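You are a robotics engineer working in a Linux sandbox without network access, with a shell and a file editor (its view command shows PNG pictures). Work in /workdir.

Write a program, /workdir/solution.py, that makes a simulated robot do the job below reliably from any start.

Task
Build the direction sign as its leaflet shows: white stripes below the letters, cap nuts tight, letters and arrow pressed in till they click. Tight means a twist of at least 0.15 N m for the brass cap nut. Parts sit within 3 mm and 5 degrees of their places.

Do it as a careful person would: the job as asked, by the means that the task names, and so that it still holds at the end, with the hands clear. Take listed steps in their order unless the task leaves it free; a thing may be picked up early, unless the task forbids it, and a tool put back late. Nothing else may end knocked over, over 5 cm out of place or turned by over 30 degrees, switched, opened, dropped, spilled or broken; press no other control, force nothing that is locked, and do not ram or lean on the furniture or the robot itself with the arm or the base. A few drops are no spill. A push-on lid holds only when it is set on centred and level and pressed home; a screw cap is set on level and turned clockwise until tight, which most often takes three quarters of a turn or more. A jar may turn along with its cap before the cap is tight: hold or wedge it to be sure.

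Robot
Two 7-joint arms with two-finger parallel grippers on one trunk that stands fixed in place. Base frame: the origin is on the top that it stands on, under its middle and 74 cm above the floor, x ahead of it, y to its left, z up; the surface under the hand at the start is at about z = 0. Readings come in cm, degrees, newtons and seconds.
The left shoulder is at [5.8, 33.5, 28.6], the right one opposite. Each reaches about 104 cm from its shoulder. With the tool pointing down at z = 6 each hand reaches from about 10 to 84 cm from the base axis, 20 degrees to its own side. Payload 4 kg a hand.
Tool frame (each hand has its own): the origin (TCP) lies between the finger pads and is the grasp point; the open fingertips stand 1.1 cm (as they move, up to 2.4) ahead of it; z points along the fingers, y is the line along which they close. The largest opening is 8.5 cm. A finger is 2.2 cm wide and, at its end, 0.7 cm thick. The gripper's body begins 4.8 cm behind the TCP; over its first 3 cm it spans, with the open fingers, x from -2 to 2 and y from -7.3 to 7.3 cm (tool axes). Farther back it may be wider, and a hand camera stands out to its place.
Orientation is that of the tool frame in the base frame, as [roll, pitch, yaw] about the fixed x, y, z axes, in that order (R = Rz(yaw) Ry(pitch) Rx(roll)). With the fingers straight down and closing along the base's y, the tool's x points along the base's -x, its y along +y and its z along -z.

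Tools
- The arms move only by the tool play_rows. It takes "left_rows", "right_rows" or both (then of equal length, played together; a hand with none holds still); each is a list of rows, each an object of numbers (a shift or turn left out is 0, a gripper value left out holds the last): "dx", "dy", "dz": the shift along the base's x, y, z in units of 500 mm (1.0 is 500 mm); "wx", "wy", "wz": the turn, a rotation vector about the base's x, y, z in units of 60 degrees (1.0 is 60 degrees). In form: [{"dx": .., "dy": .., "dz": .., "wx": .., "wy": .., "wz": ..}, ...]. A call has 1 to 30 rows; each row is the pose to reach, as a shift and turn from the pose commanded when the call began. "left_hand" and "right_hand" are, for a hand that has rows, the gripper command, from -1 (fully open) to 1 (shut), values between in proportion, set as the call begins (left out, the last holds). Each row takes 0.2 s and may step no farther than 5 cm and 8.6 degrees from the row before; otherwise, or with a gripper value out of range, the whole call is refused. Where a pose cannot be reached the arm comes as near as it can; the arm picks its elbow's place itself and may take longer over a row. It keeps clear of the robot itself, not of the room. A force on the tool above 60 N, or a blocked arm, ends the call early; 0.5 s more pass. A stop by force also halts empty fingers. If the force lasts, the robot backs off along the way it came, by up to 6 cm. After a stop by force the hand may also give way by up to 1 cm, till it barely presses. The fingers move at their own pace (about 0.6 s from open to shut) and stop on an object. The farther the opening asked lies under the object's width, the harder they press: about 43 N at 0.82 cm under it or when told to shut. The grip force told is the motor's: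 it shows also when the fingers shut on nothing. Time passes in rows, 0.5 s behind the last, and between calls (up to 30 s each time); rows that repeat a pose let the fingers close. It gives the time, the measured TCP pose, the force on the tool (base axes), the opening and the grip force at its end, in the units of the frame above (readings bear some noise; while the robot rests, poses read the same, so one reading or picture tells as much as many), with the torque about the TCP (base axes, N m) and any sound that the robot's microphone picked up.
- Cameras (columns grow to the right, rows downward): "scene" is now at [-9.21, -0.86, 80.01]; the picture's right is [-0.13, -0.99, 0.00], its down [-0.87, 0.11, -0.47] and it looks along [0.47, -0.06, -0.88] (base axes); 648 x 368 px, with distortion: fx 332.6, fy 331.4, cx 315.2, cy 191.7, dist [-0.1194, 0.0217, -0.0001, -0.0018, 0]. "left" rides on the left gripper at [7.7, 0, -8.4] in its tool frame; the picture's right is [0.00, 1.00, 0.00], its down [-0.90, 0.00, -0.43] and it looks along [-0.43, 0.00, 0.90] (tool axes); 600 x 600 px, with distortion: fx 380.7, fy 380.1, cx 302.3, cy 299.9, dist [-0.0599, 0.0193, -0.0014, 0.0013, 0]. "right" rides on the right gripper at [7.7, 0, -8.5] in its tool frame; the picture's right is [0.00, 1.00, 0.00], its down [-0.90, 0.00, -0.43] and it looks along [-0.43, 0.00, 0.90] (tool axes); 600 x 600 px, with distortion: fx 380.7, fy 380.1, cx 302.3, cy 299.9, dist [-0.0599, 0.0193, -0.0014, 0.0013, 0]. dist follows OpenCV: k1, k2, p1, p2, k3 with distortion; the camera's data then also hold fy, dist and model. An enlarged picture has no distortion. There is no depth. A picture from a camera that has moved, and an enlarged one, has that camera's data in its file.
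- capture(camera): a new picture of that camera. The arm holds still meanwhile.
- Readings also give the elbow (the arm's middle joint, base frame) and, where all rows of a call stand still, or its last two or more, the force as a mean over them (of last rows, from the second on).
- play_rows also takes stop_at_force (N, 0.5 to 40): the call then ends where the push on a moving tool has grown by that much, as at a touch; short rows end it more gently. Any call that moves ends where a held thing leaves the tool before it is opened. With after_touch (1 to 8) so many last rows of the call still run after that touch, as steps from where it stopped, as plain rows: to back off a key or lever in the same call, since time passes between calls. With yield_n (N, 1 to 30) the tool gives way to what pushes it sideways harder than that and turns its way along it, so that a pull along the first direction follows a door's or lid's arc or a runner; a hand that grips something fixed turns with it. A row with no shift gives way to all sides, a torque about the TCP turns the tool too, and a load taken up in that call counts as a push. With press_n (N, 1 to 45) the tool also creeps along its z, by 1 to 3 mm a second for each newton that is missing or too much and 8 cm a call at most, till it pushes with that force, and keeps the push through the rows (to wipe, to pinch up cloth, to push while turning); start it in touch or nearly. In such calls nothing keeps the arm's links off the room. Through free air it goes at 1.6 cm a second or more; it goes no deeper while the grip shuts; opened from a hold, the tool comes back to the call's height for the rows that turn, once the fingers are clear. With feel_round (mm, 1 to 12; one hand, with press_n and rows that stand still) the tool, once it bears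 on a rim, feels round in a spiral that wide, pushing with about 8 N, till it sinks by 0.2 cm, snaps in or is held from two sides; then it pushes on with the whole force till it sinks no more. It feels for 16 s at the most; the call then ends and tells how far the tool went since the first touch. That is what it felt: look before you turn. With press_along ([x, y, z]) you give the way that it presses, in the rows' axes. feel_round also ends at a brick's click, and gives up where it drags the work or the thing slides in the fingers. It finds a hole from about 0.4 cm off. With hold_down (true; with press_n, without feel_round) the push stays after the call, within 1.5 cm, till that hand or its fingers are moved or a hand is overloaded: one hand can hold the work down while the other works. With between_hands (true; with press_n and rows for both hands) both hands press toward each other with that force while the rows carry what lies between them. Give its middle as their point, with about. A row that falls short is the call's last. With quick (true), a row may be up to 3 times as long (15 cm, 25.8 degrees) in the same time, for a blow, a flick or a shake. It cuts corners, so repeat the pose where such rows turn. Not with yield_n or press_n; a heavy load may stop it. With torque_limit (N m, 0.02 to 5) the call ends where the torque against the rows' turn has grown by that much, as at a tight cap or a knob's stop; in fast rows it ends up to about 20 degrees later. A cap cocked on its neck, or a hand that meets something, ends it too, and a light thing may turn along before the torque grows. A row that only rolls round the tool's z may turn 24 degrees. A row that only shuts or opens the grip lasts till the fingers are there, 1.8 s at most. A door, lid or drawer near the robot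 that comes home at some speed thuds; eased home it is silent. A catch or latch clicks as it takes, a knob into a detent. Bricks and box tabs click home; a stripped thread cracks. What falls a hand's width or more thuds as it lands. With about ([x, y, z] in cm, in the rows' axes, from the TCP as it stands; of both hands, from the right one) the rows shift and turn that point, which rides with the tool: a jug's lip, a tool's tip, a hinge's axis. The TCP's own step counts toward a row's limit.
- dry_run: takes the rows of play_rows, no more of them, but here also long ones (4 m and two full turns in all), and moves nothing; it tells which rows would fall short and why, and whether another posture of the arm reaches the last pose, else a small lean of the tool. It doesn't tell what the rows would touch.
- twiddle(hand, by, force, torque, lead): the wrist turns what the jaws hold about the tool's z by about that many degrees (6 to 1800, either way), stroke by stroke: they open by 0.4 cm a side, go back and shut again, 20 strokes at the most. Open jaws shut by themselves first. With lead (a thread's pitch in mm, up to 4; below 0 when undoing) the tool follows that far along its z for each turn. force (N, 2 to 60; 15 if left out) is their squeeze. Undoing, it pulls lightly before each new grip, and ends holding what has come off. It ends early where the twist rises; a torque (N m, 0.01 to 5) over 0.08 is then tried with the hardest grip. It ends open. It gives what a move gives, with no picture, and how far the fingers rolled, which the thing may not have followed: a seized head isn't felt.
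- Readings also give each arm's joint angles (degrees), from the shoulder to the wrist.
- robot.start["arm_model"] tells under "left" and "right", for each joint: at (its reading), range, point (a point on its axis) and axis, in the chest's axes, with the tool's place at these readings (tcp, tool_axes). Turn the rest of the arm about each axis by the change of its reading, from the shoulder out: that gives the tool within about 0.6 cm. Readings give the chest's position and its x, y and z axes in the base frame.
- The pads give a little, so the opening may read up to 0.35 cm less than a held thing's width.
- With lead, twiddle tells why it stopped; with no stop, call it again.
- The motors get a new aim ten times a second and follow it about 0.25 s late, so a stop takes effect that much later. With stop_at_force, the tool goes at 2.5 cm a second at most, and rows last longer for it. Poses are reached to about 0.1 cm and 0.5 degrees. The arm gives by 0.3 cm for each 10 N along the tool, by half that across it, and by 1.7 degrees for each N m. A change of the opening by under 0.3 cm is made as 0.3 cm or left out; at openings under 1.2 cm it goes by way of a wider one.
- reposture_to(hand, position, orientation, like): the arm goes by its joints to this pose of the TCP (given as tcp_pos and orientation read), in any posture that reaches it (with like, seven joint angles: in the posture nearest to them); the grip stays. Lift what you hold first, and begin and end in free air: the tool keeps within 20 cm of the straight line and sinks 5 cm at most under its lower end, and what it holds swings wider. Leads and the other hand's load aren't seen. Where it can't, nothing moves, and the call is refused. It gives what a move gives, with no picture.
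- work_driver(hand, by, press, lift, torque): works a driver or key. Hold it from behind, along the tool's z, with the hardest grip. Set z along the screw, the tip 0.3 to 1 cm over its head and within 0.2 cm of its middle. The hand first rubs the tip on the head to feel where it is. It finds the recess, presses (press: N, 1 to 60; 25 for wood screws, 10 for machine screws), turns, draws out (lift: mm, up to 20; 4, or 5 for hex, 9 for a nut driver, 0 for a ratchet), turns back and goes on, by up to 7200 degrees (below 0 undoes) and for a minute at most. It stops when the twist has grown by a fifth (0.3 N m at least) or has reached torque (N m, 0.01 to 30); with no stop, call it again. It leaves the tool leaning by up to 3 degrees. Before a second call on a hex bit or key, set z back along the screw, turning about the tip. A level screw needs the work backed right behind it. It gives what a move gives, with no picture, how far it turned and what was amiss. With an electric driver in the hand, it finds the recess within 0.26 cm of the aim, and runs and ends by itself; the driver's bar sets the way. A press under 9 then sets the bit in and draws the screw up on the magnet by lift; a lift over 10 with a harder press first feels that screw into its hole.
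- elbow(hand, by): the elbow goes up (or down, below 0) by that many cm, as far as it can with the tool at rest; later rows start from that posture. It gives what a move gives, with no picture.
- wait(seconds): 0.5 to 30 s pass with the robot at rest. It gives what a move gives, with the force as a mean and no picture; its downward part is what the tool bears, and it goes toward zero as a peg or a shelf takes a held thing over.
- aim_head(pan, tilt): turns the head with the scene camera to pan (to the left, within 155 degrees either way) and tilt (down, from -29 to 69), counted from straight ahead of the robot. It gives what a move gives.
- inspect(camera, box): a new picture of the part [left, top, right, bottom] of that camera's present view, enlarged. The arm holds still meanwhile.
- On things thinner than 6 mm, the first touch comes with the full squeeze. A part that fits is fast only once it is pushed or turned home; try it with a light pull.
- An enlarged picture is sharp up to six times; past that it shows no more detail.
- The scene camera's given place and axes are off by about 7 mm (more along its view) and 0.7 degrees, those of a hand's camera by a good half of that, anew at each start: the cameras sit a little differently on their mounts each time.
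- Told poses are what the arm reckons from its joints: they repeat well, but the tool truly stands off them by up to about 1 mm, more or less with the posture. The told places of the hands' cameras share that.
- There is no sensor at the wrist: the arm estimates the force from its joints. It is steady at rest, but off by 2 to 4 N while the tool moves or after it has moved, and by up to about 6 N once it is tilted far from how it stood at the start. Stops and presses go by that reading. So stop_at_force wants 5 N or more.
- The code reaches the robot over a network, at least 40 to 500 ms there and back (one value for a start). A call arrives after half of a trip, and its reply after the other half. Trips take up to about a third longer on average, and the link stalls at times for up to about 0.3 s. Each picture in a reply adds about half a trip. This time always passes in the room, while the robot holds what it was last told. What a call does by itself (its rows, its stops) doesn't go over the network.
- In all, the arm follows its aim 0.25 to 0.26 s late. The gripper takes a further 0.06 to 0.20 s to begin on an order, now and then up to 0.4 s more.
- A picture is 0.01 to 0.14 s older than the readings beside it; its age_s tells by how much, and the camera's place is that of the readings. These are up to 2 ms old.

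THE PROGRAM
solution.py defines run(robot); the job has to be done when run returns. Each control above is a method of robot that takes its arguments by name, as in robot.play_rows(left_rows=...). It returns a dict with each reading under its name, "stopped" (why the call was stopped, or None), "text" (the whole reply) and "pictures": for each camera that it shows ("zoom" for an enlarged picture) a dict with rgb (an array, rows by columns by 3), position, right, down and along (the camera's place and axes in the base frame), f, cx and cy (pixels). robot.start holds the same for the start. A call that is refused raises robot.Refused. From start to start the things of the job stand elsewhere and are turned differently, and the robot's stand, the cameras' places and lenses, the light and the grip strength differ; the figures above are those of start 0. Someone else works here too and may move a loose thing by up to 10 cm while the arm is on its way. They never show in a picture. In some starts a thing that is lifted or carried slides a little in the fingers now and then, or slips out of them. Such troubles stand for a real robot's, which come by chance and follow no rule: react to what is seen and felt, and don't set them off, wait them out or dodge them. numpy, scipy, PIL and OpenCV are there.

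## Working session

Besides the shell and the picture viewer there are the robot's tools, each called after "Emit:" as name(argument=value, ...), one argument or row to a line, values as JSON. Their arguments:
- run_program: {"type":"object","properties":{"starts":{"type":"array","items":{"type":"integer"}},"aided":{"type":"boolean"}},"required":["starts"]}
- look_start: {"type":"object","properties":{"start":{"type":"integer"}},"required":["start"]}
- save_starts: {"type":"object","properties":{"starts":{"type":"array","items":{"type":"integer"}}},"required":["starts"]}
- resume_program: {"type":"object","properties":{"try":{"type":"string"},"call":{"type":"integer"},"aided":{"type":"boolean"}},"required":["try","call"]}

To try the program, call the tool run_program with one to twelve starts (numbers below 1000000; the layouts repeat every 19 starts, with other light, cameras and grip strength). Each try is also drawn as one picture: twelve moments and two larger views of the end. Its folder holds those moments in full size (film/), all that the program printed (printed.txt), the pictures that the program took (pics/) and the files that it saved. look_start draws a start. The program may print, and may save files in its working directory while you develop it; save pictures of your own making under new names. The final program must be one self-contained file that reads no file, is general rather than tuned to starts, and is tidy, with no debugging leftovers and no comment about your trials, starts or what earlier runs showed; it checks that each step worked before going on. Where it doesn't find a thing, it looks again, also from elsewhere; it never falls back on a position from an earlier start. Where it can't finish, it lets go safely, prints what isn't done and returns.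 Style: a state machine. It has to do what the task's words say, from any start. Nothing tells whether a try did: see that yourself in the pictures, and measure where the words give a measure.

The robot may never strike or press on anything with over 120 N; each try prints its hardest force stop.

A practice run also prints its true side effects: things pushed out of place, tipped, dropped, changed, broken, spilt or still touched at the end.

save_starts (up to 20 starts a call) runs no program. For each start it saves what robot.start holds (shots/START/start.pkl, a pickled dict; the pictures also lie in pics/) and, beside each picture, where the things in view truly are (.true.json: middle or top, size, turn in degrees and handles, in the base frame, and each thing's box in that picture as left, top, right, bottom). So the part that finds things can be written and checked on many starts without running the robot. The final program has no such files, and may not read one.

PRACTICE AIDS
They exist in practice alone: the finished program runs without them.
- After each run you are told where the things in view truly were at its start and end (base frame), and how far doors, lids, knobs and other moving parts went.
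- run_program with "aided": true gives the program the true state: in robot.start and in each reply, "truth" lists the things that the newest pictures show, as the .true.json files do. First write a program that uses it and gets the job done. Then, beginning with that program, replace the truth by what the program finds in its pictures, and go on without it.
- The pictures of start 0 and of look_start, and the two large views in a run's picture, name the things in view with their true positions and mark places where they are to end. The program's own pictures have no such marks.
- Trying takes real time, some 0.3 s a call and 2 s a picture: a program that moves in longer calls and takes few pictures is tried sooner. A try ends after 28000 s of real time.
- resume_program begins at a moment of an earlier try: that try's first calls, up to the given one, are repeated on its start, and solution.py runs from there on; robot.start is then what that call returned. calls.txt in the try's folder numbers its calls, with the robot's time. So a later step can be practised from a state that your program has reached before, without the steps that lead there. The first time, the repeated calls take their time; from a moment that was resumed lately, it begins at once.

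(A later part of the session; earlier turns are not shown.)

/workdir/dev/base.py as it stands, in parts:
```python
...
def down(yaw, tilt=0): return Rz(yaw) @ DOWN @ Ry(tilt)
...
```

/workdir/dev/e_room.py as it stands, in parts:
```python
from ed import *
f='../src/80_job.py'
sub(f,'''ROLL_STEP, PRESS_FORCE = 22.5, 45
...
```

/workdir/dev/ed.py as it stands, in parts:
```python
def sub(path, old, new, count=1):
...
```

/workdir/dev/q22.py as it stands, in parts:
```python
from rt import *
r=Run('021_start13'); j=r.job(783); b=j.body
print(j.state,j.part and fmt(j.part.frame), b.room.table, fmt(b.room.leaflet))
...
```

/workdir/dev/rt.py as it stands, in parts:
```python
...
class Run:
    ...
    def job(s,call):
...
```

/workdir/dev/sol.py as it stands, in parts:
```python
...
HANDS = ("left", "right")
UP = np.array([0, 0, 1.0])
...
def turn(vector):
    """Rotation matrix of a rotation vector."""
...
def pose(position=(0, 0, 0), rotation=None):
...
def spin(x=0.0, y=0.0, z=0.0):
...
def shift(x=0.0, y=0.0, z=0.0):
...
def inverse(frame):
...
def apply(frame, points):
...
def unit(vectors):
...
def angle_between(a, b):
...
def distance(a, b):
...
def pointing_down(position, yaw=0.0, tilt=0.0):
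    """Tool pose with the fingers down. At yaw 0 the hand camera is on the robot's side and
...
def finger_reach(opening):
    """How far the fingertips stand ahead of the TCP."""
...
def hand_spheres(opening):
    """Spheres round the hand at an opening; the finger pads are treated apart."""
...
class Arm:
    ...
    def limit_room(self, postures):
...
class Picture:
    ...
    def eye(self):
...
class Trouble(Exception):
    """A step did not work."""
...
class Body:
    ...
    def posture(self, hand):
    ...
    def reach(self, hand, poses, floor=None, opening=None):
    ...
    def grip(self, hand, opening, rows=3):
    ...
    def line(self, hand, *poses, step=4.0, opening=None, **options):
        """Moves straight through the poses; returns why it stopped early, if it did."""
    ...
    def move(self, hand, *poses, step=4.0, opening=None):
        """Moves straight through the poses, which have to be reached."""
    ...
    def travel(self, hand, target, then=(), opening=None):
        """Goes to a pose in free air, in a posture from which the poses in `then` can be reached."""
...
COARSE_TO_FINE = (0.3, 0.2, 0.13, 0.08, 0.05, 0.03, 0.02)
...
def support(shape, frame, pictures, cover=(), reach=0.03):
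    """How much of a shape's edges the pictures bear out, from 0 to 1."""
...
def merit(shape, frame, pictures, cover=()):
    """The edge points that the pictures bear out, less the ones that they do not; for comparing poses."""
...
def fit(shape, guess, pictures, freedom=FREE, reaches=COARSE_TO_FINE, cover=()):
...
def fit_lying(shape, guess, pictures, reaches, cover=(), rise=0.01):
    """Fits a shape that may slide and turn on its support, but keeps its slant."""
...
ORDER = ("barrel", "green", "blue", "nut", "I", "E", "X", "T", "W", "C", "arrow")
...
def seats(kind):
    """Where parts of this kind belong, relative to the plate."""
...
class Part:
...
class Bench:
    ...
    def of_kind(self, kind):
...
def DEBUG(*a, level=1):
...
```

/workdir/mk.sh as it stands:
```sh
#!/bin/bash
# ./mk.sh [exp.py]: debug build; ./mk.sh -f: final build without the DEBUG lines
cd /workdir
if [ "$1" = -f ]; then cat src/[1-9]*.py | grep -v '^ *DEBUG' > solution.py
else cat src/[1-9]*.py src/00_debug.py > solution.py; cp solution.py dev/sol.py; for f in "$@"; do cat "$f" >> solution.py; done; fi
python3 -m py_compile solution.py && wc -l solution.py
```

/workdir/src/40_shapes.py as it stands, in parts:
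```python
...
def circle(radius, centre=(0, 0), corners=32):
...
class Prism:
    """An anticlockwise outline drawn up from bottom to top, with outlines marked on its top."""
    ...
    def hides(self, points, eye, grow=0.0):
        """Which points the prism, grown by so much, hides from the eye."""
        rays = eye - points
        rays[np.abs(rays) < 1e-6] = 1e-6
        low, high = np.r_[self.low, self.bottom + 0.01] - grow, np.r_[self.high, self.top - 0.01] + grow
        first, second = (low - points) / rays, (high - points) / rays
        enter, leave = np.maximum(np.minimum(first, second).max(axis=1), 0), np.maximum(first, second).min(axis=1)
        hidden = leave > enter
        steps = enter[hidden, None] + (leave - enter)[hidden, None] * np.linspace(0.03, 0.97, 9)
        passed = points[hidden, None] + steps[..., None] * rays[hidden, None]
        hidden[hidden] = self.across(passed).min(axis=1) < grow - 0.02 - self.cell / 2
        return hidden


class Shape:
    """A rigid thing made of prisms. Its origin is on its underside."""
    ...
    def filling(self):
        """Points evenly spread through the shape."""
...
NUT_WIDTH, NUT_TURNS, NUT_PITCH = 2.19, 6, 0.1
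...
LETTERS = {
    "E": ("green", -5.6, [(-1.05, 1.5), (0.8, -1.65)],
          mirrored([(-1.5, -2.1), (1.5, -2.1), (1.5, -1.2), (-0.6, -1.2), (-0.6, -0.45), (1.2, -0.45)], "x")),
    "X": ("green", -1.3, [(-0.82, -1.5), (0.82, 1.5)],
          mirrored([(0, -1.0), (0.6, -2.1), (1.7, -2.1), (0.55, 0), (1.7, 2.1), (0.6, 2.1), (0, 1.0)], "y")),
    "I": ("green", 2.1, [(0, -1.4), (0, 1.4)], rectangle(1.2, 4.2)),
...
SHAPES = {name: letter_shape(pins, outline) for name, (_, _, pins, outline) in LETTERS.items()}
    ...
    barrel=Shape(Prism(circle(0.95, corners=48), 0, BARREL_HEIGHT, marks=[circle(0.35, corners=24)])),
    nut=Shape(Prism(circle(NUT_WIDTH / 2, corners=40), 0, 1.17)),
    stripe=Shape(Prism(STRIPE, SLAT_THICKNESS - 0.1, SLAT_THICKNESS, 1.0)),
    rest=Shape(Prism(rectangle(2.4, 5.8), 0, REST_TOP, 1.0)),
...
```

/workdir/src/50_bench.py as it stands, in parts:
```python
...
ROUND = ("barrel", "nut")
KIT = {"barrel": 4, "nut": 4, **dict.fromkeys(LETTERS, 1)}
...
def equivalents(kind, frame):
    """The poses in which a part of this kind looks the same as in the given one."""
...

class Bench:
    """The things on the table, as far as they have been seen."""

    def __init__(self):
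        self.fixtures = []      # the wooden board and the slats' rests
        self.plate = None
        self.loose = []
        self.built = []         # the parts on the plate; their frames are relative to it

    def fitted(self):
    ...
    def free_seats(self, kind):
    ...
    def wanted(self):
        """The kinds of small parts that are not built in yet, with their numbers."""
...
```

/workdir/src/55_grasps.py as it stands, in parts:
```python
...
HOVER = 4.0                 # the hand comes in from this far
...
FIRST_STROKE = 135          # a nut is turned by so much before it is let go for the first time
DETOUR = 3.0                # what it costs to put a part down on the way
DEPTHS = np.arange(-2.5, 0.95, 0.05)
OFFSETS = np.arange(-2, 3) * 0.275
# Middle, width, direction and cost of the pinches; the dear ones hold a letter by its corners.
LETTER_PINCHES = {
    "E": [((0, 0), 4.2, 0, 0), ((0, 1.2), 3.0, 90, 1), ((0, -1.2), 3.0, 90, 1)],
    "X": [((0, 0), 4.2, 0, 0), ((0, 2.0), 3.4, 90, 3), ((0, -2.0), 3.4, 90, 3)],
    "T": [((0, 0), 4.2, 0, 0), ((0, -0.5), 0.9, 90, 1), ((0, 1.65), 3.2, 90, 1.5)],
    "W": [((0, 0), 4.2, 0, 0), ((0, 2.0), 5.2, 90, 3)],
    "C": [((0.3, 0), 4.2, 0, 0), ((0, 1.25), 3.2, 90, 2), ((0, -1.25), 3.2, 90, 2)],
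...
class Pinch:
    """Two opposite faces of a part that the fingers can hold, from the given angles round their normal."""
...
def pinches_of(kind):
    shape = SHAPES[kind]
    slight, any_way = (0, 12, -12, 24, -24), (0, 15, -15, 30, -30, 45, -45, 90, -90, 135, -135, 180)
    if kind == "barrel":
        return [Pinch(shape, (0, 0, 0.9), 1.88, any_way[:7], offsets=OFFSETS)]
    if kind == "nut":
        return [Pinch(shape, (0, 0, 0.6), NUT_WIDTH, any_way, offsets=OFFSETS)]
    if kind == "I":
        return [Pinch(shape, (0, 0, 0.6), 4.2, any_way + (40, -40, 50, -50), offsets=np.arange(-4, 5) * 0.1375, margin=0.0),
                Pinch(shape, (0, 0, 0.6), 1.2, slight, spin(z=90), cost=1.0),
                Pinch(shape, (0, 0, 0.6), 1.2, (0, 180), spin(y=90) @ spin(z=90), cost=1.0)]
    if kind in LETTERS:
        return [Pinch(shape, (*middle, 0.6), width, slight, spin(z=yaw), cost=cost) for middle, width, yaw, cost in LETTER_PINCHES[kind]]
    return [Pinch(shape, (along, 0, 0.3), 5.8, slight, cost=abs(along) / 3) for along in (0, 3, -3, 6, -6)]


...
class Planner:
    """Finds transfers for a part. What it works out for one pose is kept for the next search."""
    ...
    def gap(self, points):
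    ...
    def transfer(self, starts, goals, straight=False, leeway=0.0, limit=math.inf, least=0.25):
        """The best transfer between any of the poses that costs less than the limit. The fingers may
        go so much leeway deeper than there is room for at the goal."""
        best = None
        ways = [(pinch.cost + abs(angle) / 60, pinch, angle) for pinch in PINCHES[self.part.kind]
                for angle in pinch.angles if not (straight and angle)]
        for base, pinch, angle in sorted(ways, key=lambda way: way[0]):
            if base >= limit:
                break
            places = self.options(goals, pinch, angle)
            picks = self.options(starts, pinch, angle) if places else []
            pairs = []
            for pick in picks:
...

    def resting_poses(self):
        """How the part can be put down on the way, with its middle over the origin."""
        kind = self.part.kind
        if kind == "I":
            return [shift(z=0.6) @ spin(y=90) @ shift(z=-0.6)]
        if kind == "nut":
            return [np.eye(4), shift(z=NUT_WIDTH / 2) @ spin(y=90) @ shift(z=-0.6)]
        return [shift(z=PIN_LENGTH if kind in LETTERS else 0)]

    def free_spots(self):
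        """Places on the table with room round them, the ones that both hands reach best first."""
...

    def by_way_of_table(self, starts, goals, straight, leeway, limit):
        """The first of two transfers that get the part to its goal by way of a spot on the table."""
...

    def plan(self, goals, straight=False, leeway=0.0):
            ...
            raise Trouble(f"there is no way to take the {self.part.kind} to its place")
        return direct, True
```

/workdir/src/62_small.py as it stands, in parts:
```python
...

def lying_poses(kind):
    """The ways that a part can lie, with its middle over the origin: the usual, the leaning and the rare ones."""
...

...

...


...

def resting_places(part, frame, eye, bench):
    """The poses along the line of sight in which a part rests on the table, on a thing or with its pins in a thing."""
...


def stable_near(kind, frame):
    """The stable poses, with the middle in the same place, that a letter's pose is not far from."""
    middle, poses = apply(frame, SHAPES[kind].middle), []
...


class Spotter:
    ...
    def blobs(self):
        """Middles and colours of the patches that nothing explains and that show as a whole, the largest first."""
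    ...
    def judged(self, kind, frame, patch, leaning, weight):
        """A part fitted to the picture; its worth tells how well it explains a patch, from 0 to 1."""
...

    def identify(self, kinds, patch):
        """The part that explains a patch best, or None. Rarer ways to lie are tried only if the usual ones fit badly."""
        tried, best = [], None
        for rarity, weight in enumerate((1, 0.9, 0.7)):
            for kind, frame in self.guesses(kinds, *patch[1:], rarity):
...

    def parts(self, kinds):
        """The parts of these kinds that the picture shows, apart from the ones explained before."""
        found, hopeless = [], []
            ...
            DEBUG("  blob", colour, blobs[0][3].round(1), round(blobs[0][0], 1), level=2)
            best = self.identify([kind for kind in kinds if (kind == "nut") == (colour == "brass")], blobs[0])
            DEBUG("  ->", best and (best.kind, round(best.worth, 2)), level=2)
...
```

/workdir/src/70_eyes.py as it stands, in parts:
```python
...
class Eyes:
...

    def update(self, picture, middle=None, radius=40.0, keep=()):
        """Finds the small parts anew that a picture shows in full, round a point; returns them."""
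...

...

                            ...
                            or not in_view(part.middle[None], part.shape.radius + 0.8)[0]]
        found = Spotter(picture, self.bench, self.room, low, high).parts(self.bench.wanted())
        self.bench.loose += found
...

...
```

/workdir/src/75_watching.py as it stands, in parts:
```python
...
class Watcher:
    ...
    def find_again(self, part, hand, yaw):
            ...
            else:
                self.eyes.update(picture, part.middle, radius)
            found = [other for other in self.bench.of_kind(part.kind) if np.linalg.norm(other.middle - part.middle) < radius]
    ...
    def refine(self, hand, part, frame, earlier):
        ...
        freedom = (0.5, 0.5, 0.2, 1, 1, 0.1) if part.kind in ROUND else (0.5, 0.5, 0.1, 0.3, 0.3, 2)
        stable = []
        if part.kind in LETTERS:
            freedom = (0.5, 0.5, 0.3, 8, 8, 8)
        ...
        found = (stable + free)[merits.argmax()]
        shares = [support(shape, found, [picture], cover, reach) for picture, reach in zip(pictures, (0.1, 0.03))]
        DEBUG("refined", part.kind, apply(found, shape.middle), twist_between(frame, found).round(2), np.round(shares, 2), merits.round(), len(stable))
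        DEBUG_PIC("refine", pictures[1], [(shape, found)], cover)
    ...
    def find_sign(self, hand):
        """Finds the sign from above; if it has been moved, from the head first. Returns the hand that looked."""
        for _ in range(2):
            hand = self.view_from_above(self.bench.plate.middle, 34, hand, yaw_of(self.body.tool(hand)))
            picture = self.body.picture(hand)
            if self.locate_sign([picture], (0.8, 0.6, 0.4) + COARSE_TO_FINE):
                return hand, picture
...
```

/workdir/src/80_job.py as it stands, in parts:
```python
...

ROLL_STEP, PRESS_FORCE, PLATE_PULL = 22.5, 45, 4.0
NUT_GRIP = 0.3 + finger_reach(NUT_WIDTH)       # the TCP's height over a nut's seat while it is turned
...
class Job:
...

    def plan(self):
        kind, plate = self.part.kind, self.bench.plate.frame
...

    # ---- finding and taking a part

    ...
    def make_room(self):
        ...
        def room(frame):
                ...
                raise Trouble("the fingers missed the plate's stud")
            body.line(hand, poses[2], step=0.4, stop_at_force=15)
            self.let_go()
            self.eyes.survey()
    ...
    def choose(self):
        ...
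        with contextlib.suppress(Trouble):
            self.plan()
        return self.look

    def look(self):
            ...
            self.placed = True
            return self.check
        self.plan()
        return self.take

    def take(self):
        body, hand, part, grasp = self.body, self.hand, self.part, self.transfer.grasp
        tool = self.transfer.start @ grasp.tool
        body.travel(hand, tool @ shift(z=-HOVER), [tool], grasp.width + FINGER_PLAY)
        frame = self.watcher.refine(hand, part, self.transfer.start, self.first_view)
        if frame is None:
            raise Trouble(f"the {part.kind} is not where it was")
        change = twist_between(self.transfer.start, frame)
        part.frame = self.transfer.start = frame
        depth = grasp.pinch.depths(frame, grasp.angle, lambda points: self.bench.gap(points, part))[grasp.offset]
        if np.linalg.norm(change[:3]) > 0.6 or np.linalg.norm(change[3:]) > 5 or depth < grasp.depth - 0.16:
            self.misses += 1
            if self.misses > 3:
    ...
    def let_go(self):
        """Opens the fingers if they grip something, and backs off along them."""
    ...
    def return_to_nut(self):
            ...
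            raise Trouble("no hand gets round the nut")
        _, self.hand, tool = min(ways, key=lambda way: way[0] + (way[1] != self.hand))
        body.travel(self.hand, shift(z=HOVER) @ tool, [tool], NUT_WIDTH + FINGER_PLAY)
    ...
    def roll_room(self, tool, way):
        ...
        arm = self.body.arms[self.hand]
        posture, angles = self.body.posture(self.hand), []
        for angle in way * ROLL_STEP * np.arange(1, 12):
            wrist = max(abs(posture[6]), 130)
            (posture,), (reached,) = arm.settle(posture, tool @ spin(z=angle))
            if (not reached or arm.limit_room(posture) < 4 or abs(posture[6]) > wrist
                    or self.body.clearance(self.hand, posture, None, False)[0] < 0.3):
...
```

View /workdir/view/a.png

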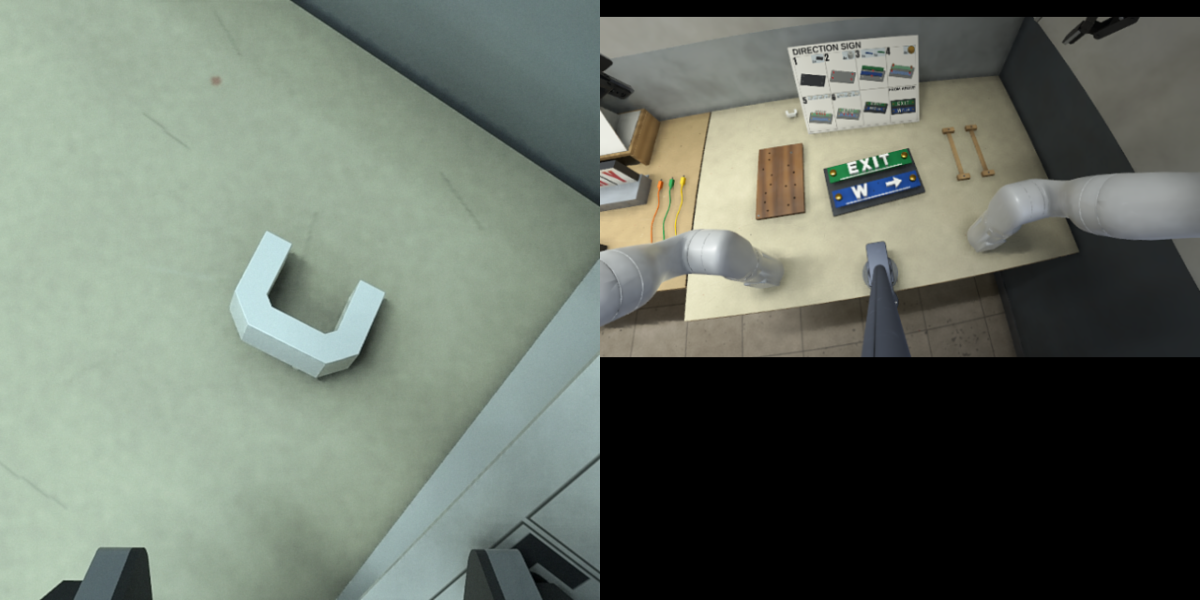

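```bash
cd /workdir && cat > dev/e_22.py <<'EOF'
from ed import *
f='../src/40_shapes.py'
sub(f,'''        enter, leave = np.maximum(np.minimum(first, second).max(axis=1), 0), np.maximum(first, second).min(axis=1)
''','''        enter, leave = np.maximum(np.minimum(first, second).max(axis=1), 0), np.minimum(np.maximum(first, second).min(axis=1), 1)
''')
sub(f,'''    nut=Shape(Prism(circle(NUT_WIDTH / 2, corners=40), 0, 1.17)),
''','''    nut=Shape(Prism(circle(NUT_WIDTH / 2, corners=40), 0, 1.17), Prism(circle(0.33, corners=28), 0, 0.02, ends=(True, False)),
              Prism(circle(0.3, corners=16), 1.1, 1.4, ends=(False, False))),
''')

f='../src/50_bench.py'
sub(f,'''class Bench:
''','''def turned_over(kind, frame):
    """The pose in which a letter or nut has the same outline, but the other side up."""
    middle = pose(SHAPES[kind].middle)
    return frame @ middle @ (spin(x=180) if kind in ("E", "C", "arrow") else spin(y=180)) @ inverse(middle)


def lying_poses(kind):
    """The ways that a part can lie, with its middle over the origin: the usual, the leaning and the rare ones."""
    shape = SHAPES[kind]

    def resting(down):
        axis = np.cross(down, -UP) if abs(down[2]) < 0.9999 else np.array([0, 1.0, 0])
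        frame = spin(*unit(axis) * angle_between(down, -UP)) @ shift(*-shape.middle)
        return shift(z=-apply(frame, shape.corners)[:, 2].min()) @ frame

    if kind in ROUND:
        return [resting(-UP)], [], [resting(np.array([1.0, 0, 0]))] + [resting(UP)] * (kind == "nut")
    hull, weight = ConvexHull(shape.corners).equations, shape.filling.mean(axis=0)
    downs = [-UP]
    for plane in hull:
        foot = weight - (plane[:3] @ weight + plane[3]) * plane[:3]
        if (hull[:, :3] @ foot + hull[:, 3]).max() < 0.005 and all(angle_between(plane[:3], down) > 8 for down in downs):
            downs.append(plane[:3])
    usual = [abs(down[0]) > 0.9 if kind == "I" else down[2] < -0.9 for down in downs]
    upright = np.array([1.0, 0, 0]) if kind == "I" else -UP
    leaning = [turn(upright * lean) @ turn((0, 27, 0)) @ upright for lean in range(0, 360, 45)]
    return ([resting(down) for down, often in zip(downs, usual) if often], [resting(down) for down in leaning],
            [resting(down) for down, often in zip(downs, usual) if not often])


LYING = {kind: lying_poses(kind) for kind in KIT}


class Bench:
''')
f='../src/62_small.py'
between(f,'def lying_poses(kind):','def resting_places(','')
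sub(f,'''    """The stable poses, with the middle in the same place, that a letter's pose is not far from."""''','''    """The stable poses, with the middle in the same place, that a part's pose is not far from."""''')
sub(f,'''    def identify(self, kinds, patch):
        """The part that explains a patch best, or None. Rarer ways to lie are tried only if the usual ones fit badly."""
        tried, best = [], None
''','''    def identify(self, kinds, patch, expected):
        """The part that explains a patch best, or None. Rarer ways to lie are tried only if the usual ones fit badly."""
        tried, best = [], None
        if expected and expected.kind in kinds and np.linalg.norm(expected.middle - patch[3]) < 2:
            tried.append(self.judged(expected.kind, expected.frame, patch, False, 0.95))
''')
sub(f,'''    def parts(self, kinds):
''','''    def parts(self, kinds, expected=None):
''')
sub(f,'''(colour == "brass")], blobs[0])''','''(colour == "brass")], blobs[0], expected)''')
f='../src/70_eyes.py'
sub(f,'''radius=40.0, keep=()):''','''radius=40.0, keep=(), expected=None):''')
sub(f,'''.parts(self.bench.wanted())''','''.parts(self.bench.wanted(), expected)''')

f='../src/75_watching.py'
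sub(f,'''self.eyes.update(picture, part.middle, radius)''','''self.eyes.update(picture, part.middle, radius, expected=part)''')
between(f,'''        stable = []
        if part.kind in LETTERS:''','''        shares = [support(shape, found''','''        stable, over = [], []
        if part.kind in LETTERS:
            freedom, stable = (0.5, 0.5, 0.3, 8, 8, 8), stable_near(part.kind, frame)
        if part.kind in (*LETTERS, "nut"):
            over = [place for way in stable_near(part.kind, turned_over(part.kind, frame))
                    for place in resting_places(part, way, earlier.eye, self.bench)]
        stable, over = ([fit_lying(shape, guess, pictures, COARSE_TO_FINE, cover, 0.3)[0] for guess in ways] for ways in (stable, over))
        ways = stable + over + [fit(shape, guess, pictures, freedom, COARSE_TO_FINE[1:], cover)[0] for guess in [frame] + stable]
        merits = np.array([merit(shape, way, pictures, cover) for way in ways])
        merits[:len(stable)] += 0.08 * np.abs(merits[:len(stable)])
        found = ways[merits.argmax()]
''')
sub(f,'''merits.round(), len(stable))''','''merits.round(), len(stable), len(over), "tilt", round(angle_between(found[:3, 2], UP)))''')

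f='../src/55_grasps.py'
sub(f,'''DETOUR = 3.0                # what it costs to put a part down on the way
''','''DETOUR = 3.0                # what it costs to put a part down on the way
SWEEP = 7.0                 # a part that cannot be taken where it lies is pushed so far
''')
sub(f,'''        return [Pinch(shape, (*middle, 0.6), width, slight, spin(z=yaw), cost=cost) for middle, width, yaw, cost in LETTER_PINCHES[kind]]
''','''        return [Pinch(shape, (*middle, 0.6), width, slight + any_way[5:], spin(z=yaw), cost=cost)
                for middle, width, yaw, cost in LETTER_PINCHES[kind]]
''')
between(f,'''    def resting_poses(self):''','''    def free_spots(self):''','''    def resting_poses(self, spot, rests):
        """For each way to put the part down at a spot, the poses that a grasp may refer to."""
        for rest in rests:
            for yaw in range(0, 360, 30) if self.part.kind not in ROUND or abs(rest[2, 2]) < 0.5 else (0,):
                frame = pose(spot) @ spin(z=yaw) @ rest
                if self.gap(apply(shift(z=0.3) @ frame, self.part.shape.edges[:, :3])).min() > 0.25:
                    yield equivalents(self.part.kind, frame)

''')
between(f,'''        best = None
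        for spot in self.free_spots():''','''
# ---------------------------------------------------------------- ZZZ''' if False else '''        return direct, True''','''        best, rest = None, LYING[self.part.kind][0][self.part.kind == "I"] if self.part.kind in KIT else np.eye(4)
        for spot in self.free_spots():
            for between in self.resting_poses(spot, [rest]):
                second = self.transfer(between, goals, straight, leeway, limit)
                first = second and self.transfer(starts, between, limit=limit - second.cost, least=0.15)
                if first:
                    best, limit = first, first.cost + second.cost
                    best.cost = limit
            if best:
                break
        return best

    def turn_up(self, starts):
        """A transfer to the table that brings a part that has fallen over about a quarter turn nearer to upright."""
        usual, _, rare = LYING[self.part.kind]
        rests = [rest for rest in usual[:1] + rare if 60 < angle_between(starts[0][:3, 2], UP) - angle_between(rest[:3, 2], UP) < 120]
        for spot in self.free_spots()[:6]:
            best = self.transfer(starts, [frame for frames in self.resting_poses(spot, rests) for frame in frames], least=0.15)
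            if best:
                return best
        return None

    def sweep(self):
        """A hand and the poses through which its shut fingers push the part toward the open table."""
        part, spots = self.part, np.array(self.free_spots() or [(35, 0, 0)])
        points = apply(part.frame, part.shape.edges[:, :3])
        finger = np.concatenate([prism.edges[:, :3] for prism in SHAPES["finger"].prisms[:2]])
        tips = np.concatenate([finger, finger * (1, -1, 1)]) + (0, 0, finger_reach(0))
        spheres, options = hand_spheres(0), []
        for way in np.pad(circle(1, corners=16), ((0, 0), (0, 1))):
            if self.gap(points + 0.3 * UP + np.linspace(1, SWEEP, 7)[:, None, None] * way).min() > 0.1:
                left = np.linalg.norm(spots - part.middle - SWEEP * way, axis=1).min()
                options += [(left + 2 * lean.any() + (yaw % 180 == 0), way, lean, math.degrees(math.atan2(way[1], way[0])) + yaw)
                            for lean in np.r_[[(0, 0)], circle(22, corners=8)] for yaw in range(0, 360, 90)]
        for _, way, lean, yaw in sorted(options, key=lambda option: option[0]):
            tool = spin(*lean) @ pointing_down((0, 0, 0), yaw)
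            tool = pose(part.middle * (1, 1, 0) - tool[:3, 2] * (1, 1, 0) * finger_reach(0)) @ tool
            tool = shift(z=points[:, 2].min() + 0.4 - apply(tool, tips)[:, 2].min()) @ tool
            backs = np.arange(0, part.shape.radius + 4, 0.2)
            gaps = part.shape.gap(apply(inverse(part.frame), apply(tool, tips) - backs[:, None, None] * way)).min(axis=1)
            back = backs[gaps < 0.4].max(initial=0) + 0.2
            path = [pose(way * (along - back)) @ tool for along in np.linspace(0, SWEEP + 0.6, 6)]
            path = [path[0] @ shift(z=-HOVER)] + path
            if all(self.gap(apply(step, tips)).min() > 0.15 and (self.gap(apply(step, spheres[:, :3])) - spheres[:, 3]).min() > 0.2 for step in path):
                cost, hand = min((self.body.reach(hand, path, opening=0)[1], hand) for hand in HANDS)
                if cost < math.inf:
                    return hand, path
        raise Trouble(f"the {part.kind} can be neither taken nor pushed from where it lies")

    def plan(self, goals, straight=False, leeway=0.0):
        """The next transfer, or None if the part cannot be taken as it lies, and whether it ends at one of the goals."""
        kind = self.part.kind
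        starts = equivalents(kind, self.part.frame)
        if kind in KIT and kind not in ("barrel", "I") and self.part.frame[2, 2] < 0.4:
            return self.turn_up(starts), False
        goals = [frame for goal in goals for frame in equivalents(kind, goal)]
        direct = self.transfer(starts, goals, straight, leeway)
        if direct is None and self.transfer(starts, starts, least=0.3) is None:
            return None, False
        if direct is None or direct.cost > DETOUR + 3:
            detour = self.by_way_of_table(starts, goals, straight, leeway, direct.cost - DETOUR if direct else math.inf)
            if detour:
                return detour, False
        if direct is None:
            raise Trouble(f"there is no way to take the {kind} to its place")
''')

f='../src/80_job.py'
between(f,'''    def plan(self):''','''    # ---- finding and taking a part''','''    def planner(self):
        return Planner(self.body, self.bench, self.part, self.eyes.grid[self.eyes.unseen])

    def plan(self):
        """Works out how to take the part; returns the state to go on with."""
        kind, plate = self.part.kind, self.bench.plate.frame
        self.transfer, final = self.planner().plan([plate @ seat for seat in self.bench.free_seats(kind)], kind == "nut", 0.57 * (kind == "I"))
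        if self.transfer is None:
            return self.sweep
        self.hand = self.transfer.hand
        self.seat = min(self.bench.free_seats(kind), key=lambda seat: distance(plate @ seat, self.transfer.goal)) if final else None
        DEBUG("plan", kind, self.part.middle.round(1), self.hand, "final" if final else "by way of", self.transfer.goal[:3, 3].round(1), round(angle_between(self.transfer.goal[:3, 2], UP)), "cost", round(self.transfer.cost, 1), "grasp", self.transfer.grasp.width, self.transfer.grasp.angle, round(self.transfer.grasp.offset, 2), self.transfer.grasp.depth, round(self.transfer.grasp.quality, 2))
        return self.take

''')
sub(f,'''            return self.check
        self.plan()
        return self.take
''','''            return self.check
        return self.plan()

    def sweep(self):
        """Pushes a part that cannot be taken as it lies to where there is more room."""
        body, (self.hand, path) = self.body, self.planner().sweep()
        DEBUG("sweep", self.part.middle.round(1), self.hand, path[1][:3, 3].round(1), path[-1][:3, 3].round(1), path[1][:3, 2].round(2))
        body.travel(self.hand, path[0], path[1:], 0)
        if body.line(self.hand, path[1], step=0.5, stop_at_force=10):
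            raise Trouble("the fingers touched something")
        body.line(self.hand, path[-1], step=0.5, stop_at_force=12)
        self.part.frame = pose((body.tool(self.hand) - path[1])[:3, 3]) @ self.part.frame
        body.move(self.hand, pose(0.1 * (path[1] - path[-1])[:3, 3]) @ body.tool(self.hand))
        self.let_go()
        return self.choose
''')
sub(f,'''            self.plan()
            return self.take
''','''            return self.plan()
''')
sub(f,'''            body.line(hand, poses[2], step=0.4, stop_at_force=15)
''','''            for _ in range(2):
                body.line(hand, shift(*(poses[2] - body.tool(hand))[:2, 3]) @ body.aims[hand], step=0.4, stop_at_force=30)
            body.grip(hand, 3)
''')
sub(f,'''PLATE_PULL = 22.5, 45, 4.0''','''PLATE_PULL = 22.5, 45, 4.7''')
sub(f,'''        posture, angles = self.body.posture(self.hand), []
''','''        posture, angles = self.body.posture(self.hand), []
        least = min(4, arm.limit_room(posture) - 0.5)
''')
sub(f,'''arm.limit_room(posture) < 4 or''','''arm.limit_room(posture) < least or''')
sub(f,'''way[0] + (way[1] != self.hand))''','''way[0] + 4 * (self.efforts % 2 == (way[1] != self.hand)))''')
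EOF
cd dev && cat ed.py && python3 e_22.py && cd .. && ./mk.sh && cd dev && python3 -c "
from t import *
for k in KIT: print(k,[[ (round(angle_between(w[:3,2],UP)), w[2,:3].round(2).tolist() if i==2 else '') for w in LYING[k][i]] for i in (0,2)])
"; sed -n '/def by_way_of_table/,$p' ../src/55_grasps.py | tail -8
```

```text
def sub(path, old, new, count=1):
    path='/workdir/src/'+path; s=open(path).read(); assert old in s, (path, old); open(path,'w').write(s.replace(old,new,count))
def between(path, a, b, new):
    "replace from a up to (not including) b"
    path='/workdir/src/'+path; s=open(path).read(); i=s.index(a); j=s.index(b,i+1) if b else len(s); open(path,'w').write(s[:i]+new+s[j:])
2716 solution.py
barrel [[(0, '')], [(90, [-1.0, 0.0, 0.0])]]
nut [[(0, '')], [(90, [-1.0, 0.0, 0.0]), (180, [-0.0, 0.0, -1.0])]]
E [[(0, ''), (21, ''), (18, '')], [(67, [0.0, 0.92, 0.39]), (67, [0.92, 0.0, 0.39]), (90, [0.0, 1.0, 0.0]), (90, [1.0, 0.0, 0.0]), (90, [-1.0, 0.0, 0.0]), (90, [0.0, -1.0, 0.0]), (180, [-0.0, 0.0, -1.0])]]
X [[(0, ''), (18, ''), (18, '')], [(90, [0.0, -1.0, 0.0]), (90, [-1.0, 0.0, 0.0]), (180, [-0.0, 0.0, -1.0]), (90, [0.0, 1.0, 0.0]), (90, [1.0, 0.0, 0.0])]]
I [[(90, ''), (90, '')], [(0, [0.0, 0.0, 1.0]), (90, [0.0, 1.0, 0.0]), (90, [0.0, -1.0, 0.0]), (180, [-0.0, 0.0, -1.0]), (53, [0.0, 0.79, 0.61]), (53, [0.0, -0.79, 0.61])]]
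T [[(0, ''), (18, '')], [(56, [-0.79, 0.27, 0.55]), (56, [0.79, 0.27, 0.55]), (67, [0.0, -0.92, 0.39]), (90, [-0.94, 0.33, 0.0]), (90, [0.0, 1.0, 0.0]), (90, [0.0, -1.0, 0.0]), (180, [-0.0, 0.0, -1.0]), (90, [0.94, 0.33, 0.0])]]
W [[(0, ''), (13, ''), (19, '')], [(64, [0.87, 0.21, 0.44]), (180, [-0.0, 0.0, -1.0]), (90, [0.0, -1.0, 0.0]), (90, [-0.97, 0.23, 0.0]), (90, [0.97, 0.23, 0.0]), (90, [0.0, 1.0, 0.0])]]
C [[(0, ''), (15, '')], [(48, [0.52, 0.52, 0.67]), (67, [0.92, 0.0, 0.39]), (28, [0.34, -0.31, 0.89]), (90, [0.71, 0.71, 0.0]), (90, [0.0, 1.0, 0.0]), (90, [1.0, 0.0, 0.0]), (90, [0.71, -0.71, 0.0]), (180, [-0.0, 0.0, -1.0]), (90, [-1.0, 0.0, 0.0]), (90, [0.0, -1.0, 0.0])]]
arrow [[(0, ''), (24, ''), (24, '')], [(90, [1.0, 0.0, 0.0]), (90, [0.42, 0.91, -0.0]), (90, [-0.62, 0.78, 0.0]), (180, [-0.0, 0.0, -1.0]), (90, [-0.62, -0.78, 0.0]), (90, [0.42, -0.91, -0.0])]]
            return None, False
        if direct is None or direct.cost > DETOUR + 3:
            detour = self.by_way_of_table(starts, goals, straight, leeway, direct.cost - DETOUR if direct else math.inf)
            if detour:
                return detour, False
        if direct is None:
            raise Trouble(f"there is no way to take the {kind} to its place")
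        return direct, True
```

```bash
cd /workdir/dev && python3 - <<'EOF'
from ed import *
f='../src/55_grasps.py'
sub(f,'''LYING[self.part.kind][0][self.part.kind == "I"] if''','''LYING[self.part.kind][0][0] if''')
sub(f,'''self.part.frame[2, 2] < 0.4:''','''self.part.frame[2, 2] < 0.5:''')
sub(f,'''if 60 < angle_between(starts[0][:3, 2], UP) - angle_between(rest[:3, 2], UP) < 120]''','''if 45 < angle_between(starts[0][:3, 2], UP) - angle_between(rest[:3, 2], UP) < 100]''')
EOF
cd .. && ./mk.sh && cd dev && cat > q23.py <<'EOF'
from rt import *
sol.DEBUG_LEVEL=0
rng=np.random.default_rng(1)
r=Run('021_start13'); j=r.job(783); b=j.body
def chain(p):
    out=[]; t0=time.time()
    for k in range(5):
        pl=Planner(b,j.bench,p,np.zeros((0,3)))
        try:
            tr,final=pl.plan([j.bench.plate.frame@s for s in seats(p.kind)][:1],p.kind=='nut',0.57*(p.kind=='I'))
            if tr is None:
                h,path=pl.sweep(); out.append(f"sweep {(path[-1]-path[1])[:2,3].round()} lean {angle_between(path[1][:3,2],-UP):.0f}"); p.frame=shift(*(path[-1]-path[1])[:2,3]*0.9)@p.frame
                if p.frame[2,2]<0.5 and k>0: break
                continue
        except Trouble as e: out.append('!!'+str(e)); break
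        out.append(f"{'F' if final else round(angle_between(tr.goal[:3,2],UP))}:w{tr.grasp.width}a{tr.grasp.angle}q{tr.grasp.quality:.2f}")
        if final: break
        p.frame=tr.goal
    return out,round(time.time()-t0)
if sys.argv[1]=='C0': print(chain(j.bench.of_kind('C')[0]))
else:
  j.bench.loose=[]; built=list(j.bench.built)
  for kind in sys.argv[1:]:
    j.bench.built=[p for p in built if ORDER.index(p.kind)<ORDER.index(kind)]
    for w in LYING[kind][2]:
        p=Part(kind,shift(rng.uniform(16,20),rng.uniform(-22,-18))@spin(z=rng.uniform(0,360))@w); j.bench.loose=[p]
        print(kind,round(angle_between(w[:3,2],UP)),w[2,:2].round(1),*chain(p),flush=True)
EOF
sed -i '1a import sys' q23.py; (python3 q23.py C0; timeout 500 python3 q23.py nut barrel E X I) > /tmp/a.txt 2>&1 & timeout 500 python3 q23.py T W C arrow > /tmp/b.txt 2>&1; wait; cat /tmp/a.txt /tmp/b.txt
```

```text
2716 solution.py
(['0:w3.2a45q0.46', 'F:w4.2a0q0.83'], 2)
nut 90 [-1.  0.] ['0:w2.19a-45q0.29', 'F:w2.19a0q0.83'] 2
nut 180 [-0.  0.] ['90:w2.19a-135q0.54', '0:w2.19a-45q0.29', 'F:w2.19a0q0.83'] 3
barrel 90 [-1.  0.] ['F:w1.88a45q0.53'] 1
E 67 [0.  0.9] ['0:w3.0a24q1.00', 'F:w4.2a0q0.83'] 1
E 67 [0.9 0. ] ['0:w4.2a45q1.00', 'F:w4.2a0q0.83'] 1
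E 90 [0. 1.] ['0:w3.0a45q1.00', 'F:w4.2a0q0.83'] 1
E 90 [1. 0.] ['0:w4.2a45q1.00', 'F:w4.2a0q0.83'] 1
E 90 [-1.  0.] ['0:w4.2a-45q1.00', 'F:w4.2a0q0.83'] 1
E 90 [ 0. -1.] ['sweep [-3.  7.] lean 0', 'sweep [-3.  7.] lean 0'] 7
E 180 [-0.  0.] ['90:w4.2a-135q0.34', '0:w4.2a-45q1.00', 'F:w4.2a0q0.83'] 2
X 90 [ 0. -1.] ['0:w3.4a45q1.00', 'F:w4.2a0q0.83'] 1
X 90 [-1.  0.] ['0:w4.2a-45q1.00', 'F:w4.2a0q0.83'] 1
X 180 [-0.  0.] ['90:w4.2a-135q0.68', '0:w4.2a45q1.00', 'F:w4.2a0q0.83'] 3
X 90 [0. 1.] ['sweep [3. 7.] lean 0', 'sweep [-3.  7.] lean 0'] 7
X 90 [1. 0.] ['0:w4.2a-45q1.00', 'F:w4.2a0q0.83'] 1
I 0 [0. 0.] ['F:w4.2a0q1.00'] 0
I 90 [0. 1.] ['sweep [0. 8.] lean 0', 'sweep [ 3. -7.] lean 0'] 1
I 90 [ 0. -1.] ['sweep [-3.  7.] lean 0', 'sweep [0. 8.] lean 0'] 1
I 180 [-0.  0.] ['90:w4.2a135q0.19', 'F:w4.2a-40q0.56'] 3
I 53 [0.  0.8] ['F:w1.2a24q0.95'] 1
I 53 [ 0.  -0.8] ['F:w1.2a24q0.95'] 0
T 56 [-0.8  0.3] ['0:w4.2a-45q0.54', 'F:w4.2a0q0.83'] 2
T 56 [0.8 0.3] ['0:w4.2a45q0.54', 'F:w4.2a0q0.83'] 2
T 67 [ 0.  -0.9] ['0:w0.9a-45q1.00', 'F:w4.2a0q0.83'] 1
T 90 [-0.9  0.3] ['sweep [3. 7.] lean 0', 'sweep [-3.  7.] lean 0'] 7
T 90 [0. 1.] ['0:w3.2a45q0.99', 'F:w4.2a0q0.83'] 1
T 90 [ 0. -1.] ['sweep [0. 8.] lean 0', 'sweep [-3.  7.] lean 0'] 6
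T 180 [-0.  0.] ['90:w0.9a135q0.42', '0:w0.9a45q1.00', 'F:w4.2a0q0.83'] 2
T 90 [0.9 0.3] ['sweep [3. 7.] lean 0', 'sweep [-3.  7.] lean 0'] 6
W 64 [0.9 0.2] ['0:w4.2a24q1.00', 'F:w4.2a0q0.83'] 1
W 180 [-0.  0.] ['90:w4.2a-135q0.21', '0:w4.2a-45q1.00', 'F:w4.2a0q0.83'] 2
W 90 [ 0. -1.] ['sweep [0. 8.] lean 0', 'sweep [-3.  7.] lean 0'] 5
W 90 [-1.   0.2] ['0:w4.2a-45q1.00', 'F:w4.2a0q0.83'] 1
W 90 [1.  0.2] ['0:w4.2a45q1.00', 'F:w4.2a0q0.83'] 1
W 90 [0. 1.] ['sweep [0. 8.] lean 0', 'sweep [ 3. -7.] lean 0'] 5
C 48 [0.5 0.5] ['F:w4.2a12q0.30'] 0
C 67 [0.9 0. ] ['0:w4.2a24q1.00', 'F:w4.2a0q0.83'] 1
C 28 [ 0.3 -0.3] ['F:w4.2a12q0.72'] 0
C 90 [0.7 0.7] ['sweep [-3.  7.] lean 0', 'sweep [0. 8.] lean 0'] 13
C 90 [0. 1.] ['sweep [3. 7.] lean 0', 'sweep [-3.  7.] lean 0'] 11
C 90 [1. 0.] ['0:w4.2a45q0.97', 'F:w4.2a0q0.83'] 2
C 90 [ 0.7 -0.7] ['sweep [0. 8.] lean 0', 'sweep [0. 8.] lean 0'] 11
C 180 [-0.  0.] ['90:w4.2a-135q0.25', '0:w4.2a-45q0.86', 'F:w4.2a0q0.83'] 3
C 90 [-1.  0.] ['sweep [3. 7.] lean 0', 'sweep [-3.  7.] lean 0'] 12
C 90 [ 0. -1.] ['sweep [-3.  7.] lean 0', 'sweep [0. 8.] lean 0'] 10
arrow 90 [1. 0.] ['0:w3.8a45q1.00', 'F:w1.2a0q0.83'] 1
arrow 90 [0.4 0.9] ['sweep [3. 7.] lean 0', 'sweep [-3.  7.] lean 0'] 7
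arrow 90 [-0.6  0.8] ['sweep [-3.  7.] lean 0', 'sweep [ 3. -7.] lean 0'] 7
arrow 180 [-0.  0.] ['sweep [3. 7.] lean 0', 'sweep [-3.  7.] lean 0'] 7
arrow 90 [-0.6 -0.8] ['sweep [-3.  7.] lean 0', 'sweep [0. 8.] lean 0'] 7
arrow 90 [ 0.4 -0.9] ['sweep [3. 7.] lean 0', 'sweep [-3.  7.] lean 0'] 8
```

```bash
cd /workdir/dev && python3 - <<'EOF'
from ed import *
f='50_bench.py'
between(f,'def lying_poses(kind):','''    hull, weight''','''def resting(shape, down):
    """The pose on the table, over the origin, in which a direction of the shape points down."""
    axis = np.cross(down, -UP) if abs(down[2]) < 0.9999 else np.array([0, 1.0, 0])
    frame = spin(*unit(axis) * angle_between(down, -UP)) @ shift(*-shape.middle)
    return shift(z=-apply(frame, shape.corners)[:, 2].min()) @ frame


def lying_poses(kind):
    """The ways that a part can lie: the usual, the leaning and the rare ones."""
    shape = SHAPES[kind]
    if kind in ROUND:
        return [resting(shape, -UP)], [], [resting(shape, down) for down in ((1, 0, 0), UP)[:1 + (kind == "nut")]]
''')
sub(f,'''    return ([resting(down) for down, often in zip(downs, usual) if often], [resting(down) for down in leaning],
            [resting(down) for down, often in zip(downs, usual) if not often])''','''    return ([resting(shape, down) for down, often in zip(downs, usual) if often], [resting(shape, down) for down in leaning],
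            [resting(shape, down) for down, often in zip(downs, usual) if not often])''')
f='55_grasps.py'
sub(f,'''(0, 15, -15, 30, -30, 45, -45, 90, -90, 135, -135, 180)
''','''(0, 15, -15, 30, -30, 45, -45, 90, -90, 135, -135, 180)
    steep = (62, -62) + any_way[5:]
''')
sub(f,'''Pinch(shape, (0, 0, 0.6), 1.2, slight, spin(z=90), cost=1.0)''','''Pinch(shape, (0, 0, 0.6), 1.2, slight + steep, spin(z=90), cost=1.0)''')
sub(f,'''slight + any_way[5:], spin(z=yaw)''','''slight + steep, spin(z=yaw)''')
between(f,'''    def by_way_of_table(''','''    def sweep(self):''','''    def by_way_of_table(self, starts, goals, rest, straight=False, leeway=0.0, limit=math.inf):
        """The first of two transfers that get the part to its goal by way of a spot on the table."""
        best = None
        for spot in self.free_spots():
            for between in self.resting_poses(spot, [rest]):
                second = self.transfer(between, goals, straight, leeway, limit)
                first = second and self.transfer(starts, between, limit=limit - second.cost, least=0.15)
                if first:
                    best, limit = first, first.cost + second.cost
                    best.cost = limit
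            if best:
                break
        return best

    def turn_up(self, starts):
        """A transfer to the table that brings a part that has fallen over nearer to upright: to a stable pose, else to
        one from which it topples the right way. If neither can be had, the part is only turned round."""
        shape, (usual, leaning, rare) = self.part.shape, LYING[self.part.kind]
        toppling = [resting(shape, (*side, -0.09)) for side in circle(1, corners=4)]
        tilt, goals = angle_between(starts[0][:3, 2], UP), []
        for rests, spot in itertools.product((usual[:1] + rare, leaning + toppling), self.free_spots()[:3]):
            rests = [rest for rest in rests if 45 < tilt - angle_between(rest[:3, 2], UP) < 100]
            goals.append([frame for frames in self.resting_poses(spot, rests) for frame in frames])
            best = self.transfer(starts, goals[-1], least=0.15)
            if best:
                return best
        return self.by_way_of_table(starts, sum(goals[::3], []), resting(shape, -starts[0][2, :3]))

''')
sub(f,'''            detour = self.by_way_of_table(starts, goals, straight, leeway, direct.cost - DETOUR if direct else math.inf)
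''','''            rest = resting(self.part.shape, (1, 0, 0) if kind == "I" else -UP)
            detour = self.by_way_of_table(starts, goals, rest, straight, leeway, direct.cost - DETOUR if direct else math.inf)
''')
sub('../dev/q23.py','''        p.frame=tr.goal
''','''        p.frame=tr.goal
        if 20<angle_between(p.frame[:3,2],UP)<35: p.frame=shift(*p.middle[:2])@LYING[p.kind][0][0]
''')
EOF
cd .. && ./mk.sh && cd dev; (timeout 560 python3 q23.py nut E X I T) > /tmp/a.txt 2>&1 & timeout 560 python3 q23.py W C arrow > /tmp/b.txt 2>&1; wait; cat /tmp/a.txt /tmp/b.txt
```

```text
2723 solution.py
nut 90 [-1.  0.] ['0:w2.19a-45q0.29', 'F:w2.19a0q0.83'] 1
nut 180 [-0.  0.] ['90:w2.19a-135q0.54', '0:w2.19a-45q0.29', 'F:w2.19a0q0.83'] 2
E 67 [0.  0.9] ['0:w3.0a24q1.00', 'F:w4.2a0q0.83'] 1
E 67 [0.9 0. ] ['0:w4.2a45q1.00', 'F:w4.2a0q0.83'] 1
E 90 [0. 1.] ['0:w3.0a45q1.00', 'F:w4.2a0q0.83'] 1
E 90 [1. 0.] ['0:w4.2a45q1.00', 'F:w4.2a0q0.83'] 1
E 90 [-1.  0.] ['90:w4.2a-90q1.00', '0:w4.2a-45q1.00', 'F:w4.2a0q0.83'] 20
E 90 [ 0. -1.] ['0:w3.0a-45q1.00', 'F:w4.2a0q0.83'] 1
E 180 [-0.  0.] ['90:w3.0a-135q0.33', '0:w3.0a-45q1.00', 'F:w4.2a0q0.83'] 2
X 90 [ 0. -1.] ['0:w3.4a45q1.00', 'F:w4.2a0q0.83'] 1
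X 90 [-1.  0.] ['90:w4.2a90q1.00', '0:w4.2a45q1.00', 'F:w4.2a0q0.83'] 24
X 180 [-0.  0.] ['90:w4.2a-135q0.68', '0:w4.2a-45q1.00', 'F:w4.2a0q0.83'] 3
X 90 [0. 1.] ['0:w3.4a45q1.00', 'F:w4.2a0q0.83'] 1
X 90 [1. 0.] ['27:w4.2a62q1.00', 'F:w4.2a0q0.83'] 7
I 0 [0. 0.] ['F:w4.2a0q1.00'] 0
I 90 [0. 1.] ['F:w1.2a45q0.77'] 0
I 90 [ 0. -1.] ['F:w1.2a45q0.77'] 0
I 180 [-0.  0.] ['90:w4.2a-135q0.19', 'F:w4.2a-45q0.54'] 3
I 53 [0.  0.8] ['F:w1.2a45q0.77'] 0
I 53 [ 0.  -0.8] ['F:w1.2a45q0.77'] 0
T 56 [-0.8  0.3] ['0:w4.2a-45q0.54', 'F:w4.2a0q0.83'] 1
T 56 [0.8 0.3] ['0:w4.2a45q0.54', 'F:w4.2a0q0.83'] 2
T 67 [ 0.  -0.9] ['0:w0.9a-24q1.00', 'F:w4.2a0q0.83'] 1
T 90 [-0.9  0.3] ['sweep [-3.  7.] lean 0', 'sweep [0. 8.] lean 0'] 75
T 90 [0. 1.] ['0:w0.9a45q1.00', 'F:w4.2a0q0.83'] 1
T 90 [ 0. -1.] ['0:w0.9a-45q1.00', 'F:w4.2a0q0.83'] 1
T 180 [-0.  0.] ['90:w0.9a135q0.42', '0:w0.9a45q1.00', 'F:w4.2a0q0.83'] 2
T 90 [0.9 0.3] ['sweep [3. 7.] lean 0', 'sweep [-3.  7.] lean 0'] 68
W 64 [0.9 0.2] ['0:w4.2a45q1.00', 'F:w4.2a0q0.83'] 1
W 180 [-0.  0.] ['90:w4.2a135q0.21', '27:w4.2a62q1.00', 'F:w4.2a0q0.83'] 4
W 90 [ 0. -1.] ['sweep [-3.  7.] lean 0', 'sweep [ 3. -7.] lean 0'] 48
W 90 [-1.   0.2] ['0:w4.2a-45q1.00', 'F:w4.2a0q0.83'] 1
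W 90 [1.  0.2] ['0:w4.2a45q1.00', 'F:w4.2a0q0.83'] 1
W 90 [0. 1.] ['0:w5.2a45q1.00', 'F:w4.2a0q0.83'] 1
C 48 [0.5 0.5] ['F:w4.2a24q0.53'] 0
C 67 [0.9 0. ] ['0:w4.2a45q0.97', 'F:w4.2a0q0.83'] 1
C 28 [ 0.3 -0.3] ['F:w4.2a12q0.72'] 0
C 90 [0.7 0.7] ['sweep [0. 8.] lean 0', 'sweep [0. 8.] lean 0'] 84
C 90 [0. 1.] ['27:w3.2a62q1.00', 'F:w4.2a0q0.83'] 9
C 90 [1. 0.] ['28:w4.2a62q0.41', 'F:w4.2a0q0.83'] 1
C 90 [ 0.7 -0.7] ['sweep [3. 7.] lean 0', 'sweep [-3.  7.] lean 0'] 79
C 180 [-0.  0.] ['90:w4.2a-135q0.25', '0:w4.2a-45q0.86', 'F:w4.2a0q0.83'] 3
C 90 [-1.  0.] ['0:w4.2a-45q0.86', 'F:w4.2a0q0.83'] 1
C 90 [ 0. -1.] ['28:w3.2a-45q0.73', 'F:w4.2a0q0.83'] 2
arrow 90 [1. 0.] ['0:w1.2a45q1.00', 'F:w1.2a0q0.83'] 1
arrow 90 [0.4 0.9] ['sweep [-3.  7.] lean 0', 'sweep [0. 8.] lean 0'] 67
arrow 90 [-0.6  0.8] ['sweep [3. 7.] lean 0', 'sweep [-3.  7.] lean 0'] 71
arrow 180 [-0.  0.] ['90:w1.2a135q0.42', '0:w1.2a45q1.00', 'F:w1.2a0q0.83'] 2
arrow 90 [-0.6 -0.8] ['sweep [0. 8.] lean 0', 'sweep [0. 8.] lean 0'] 76
arrow 90 [ 0.4 -0.9] ['sweep [-3.  7.] lean 0', 'sweep [0. 8.] lean 0'] 76
```

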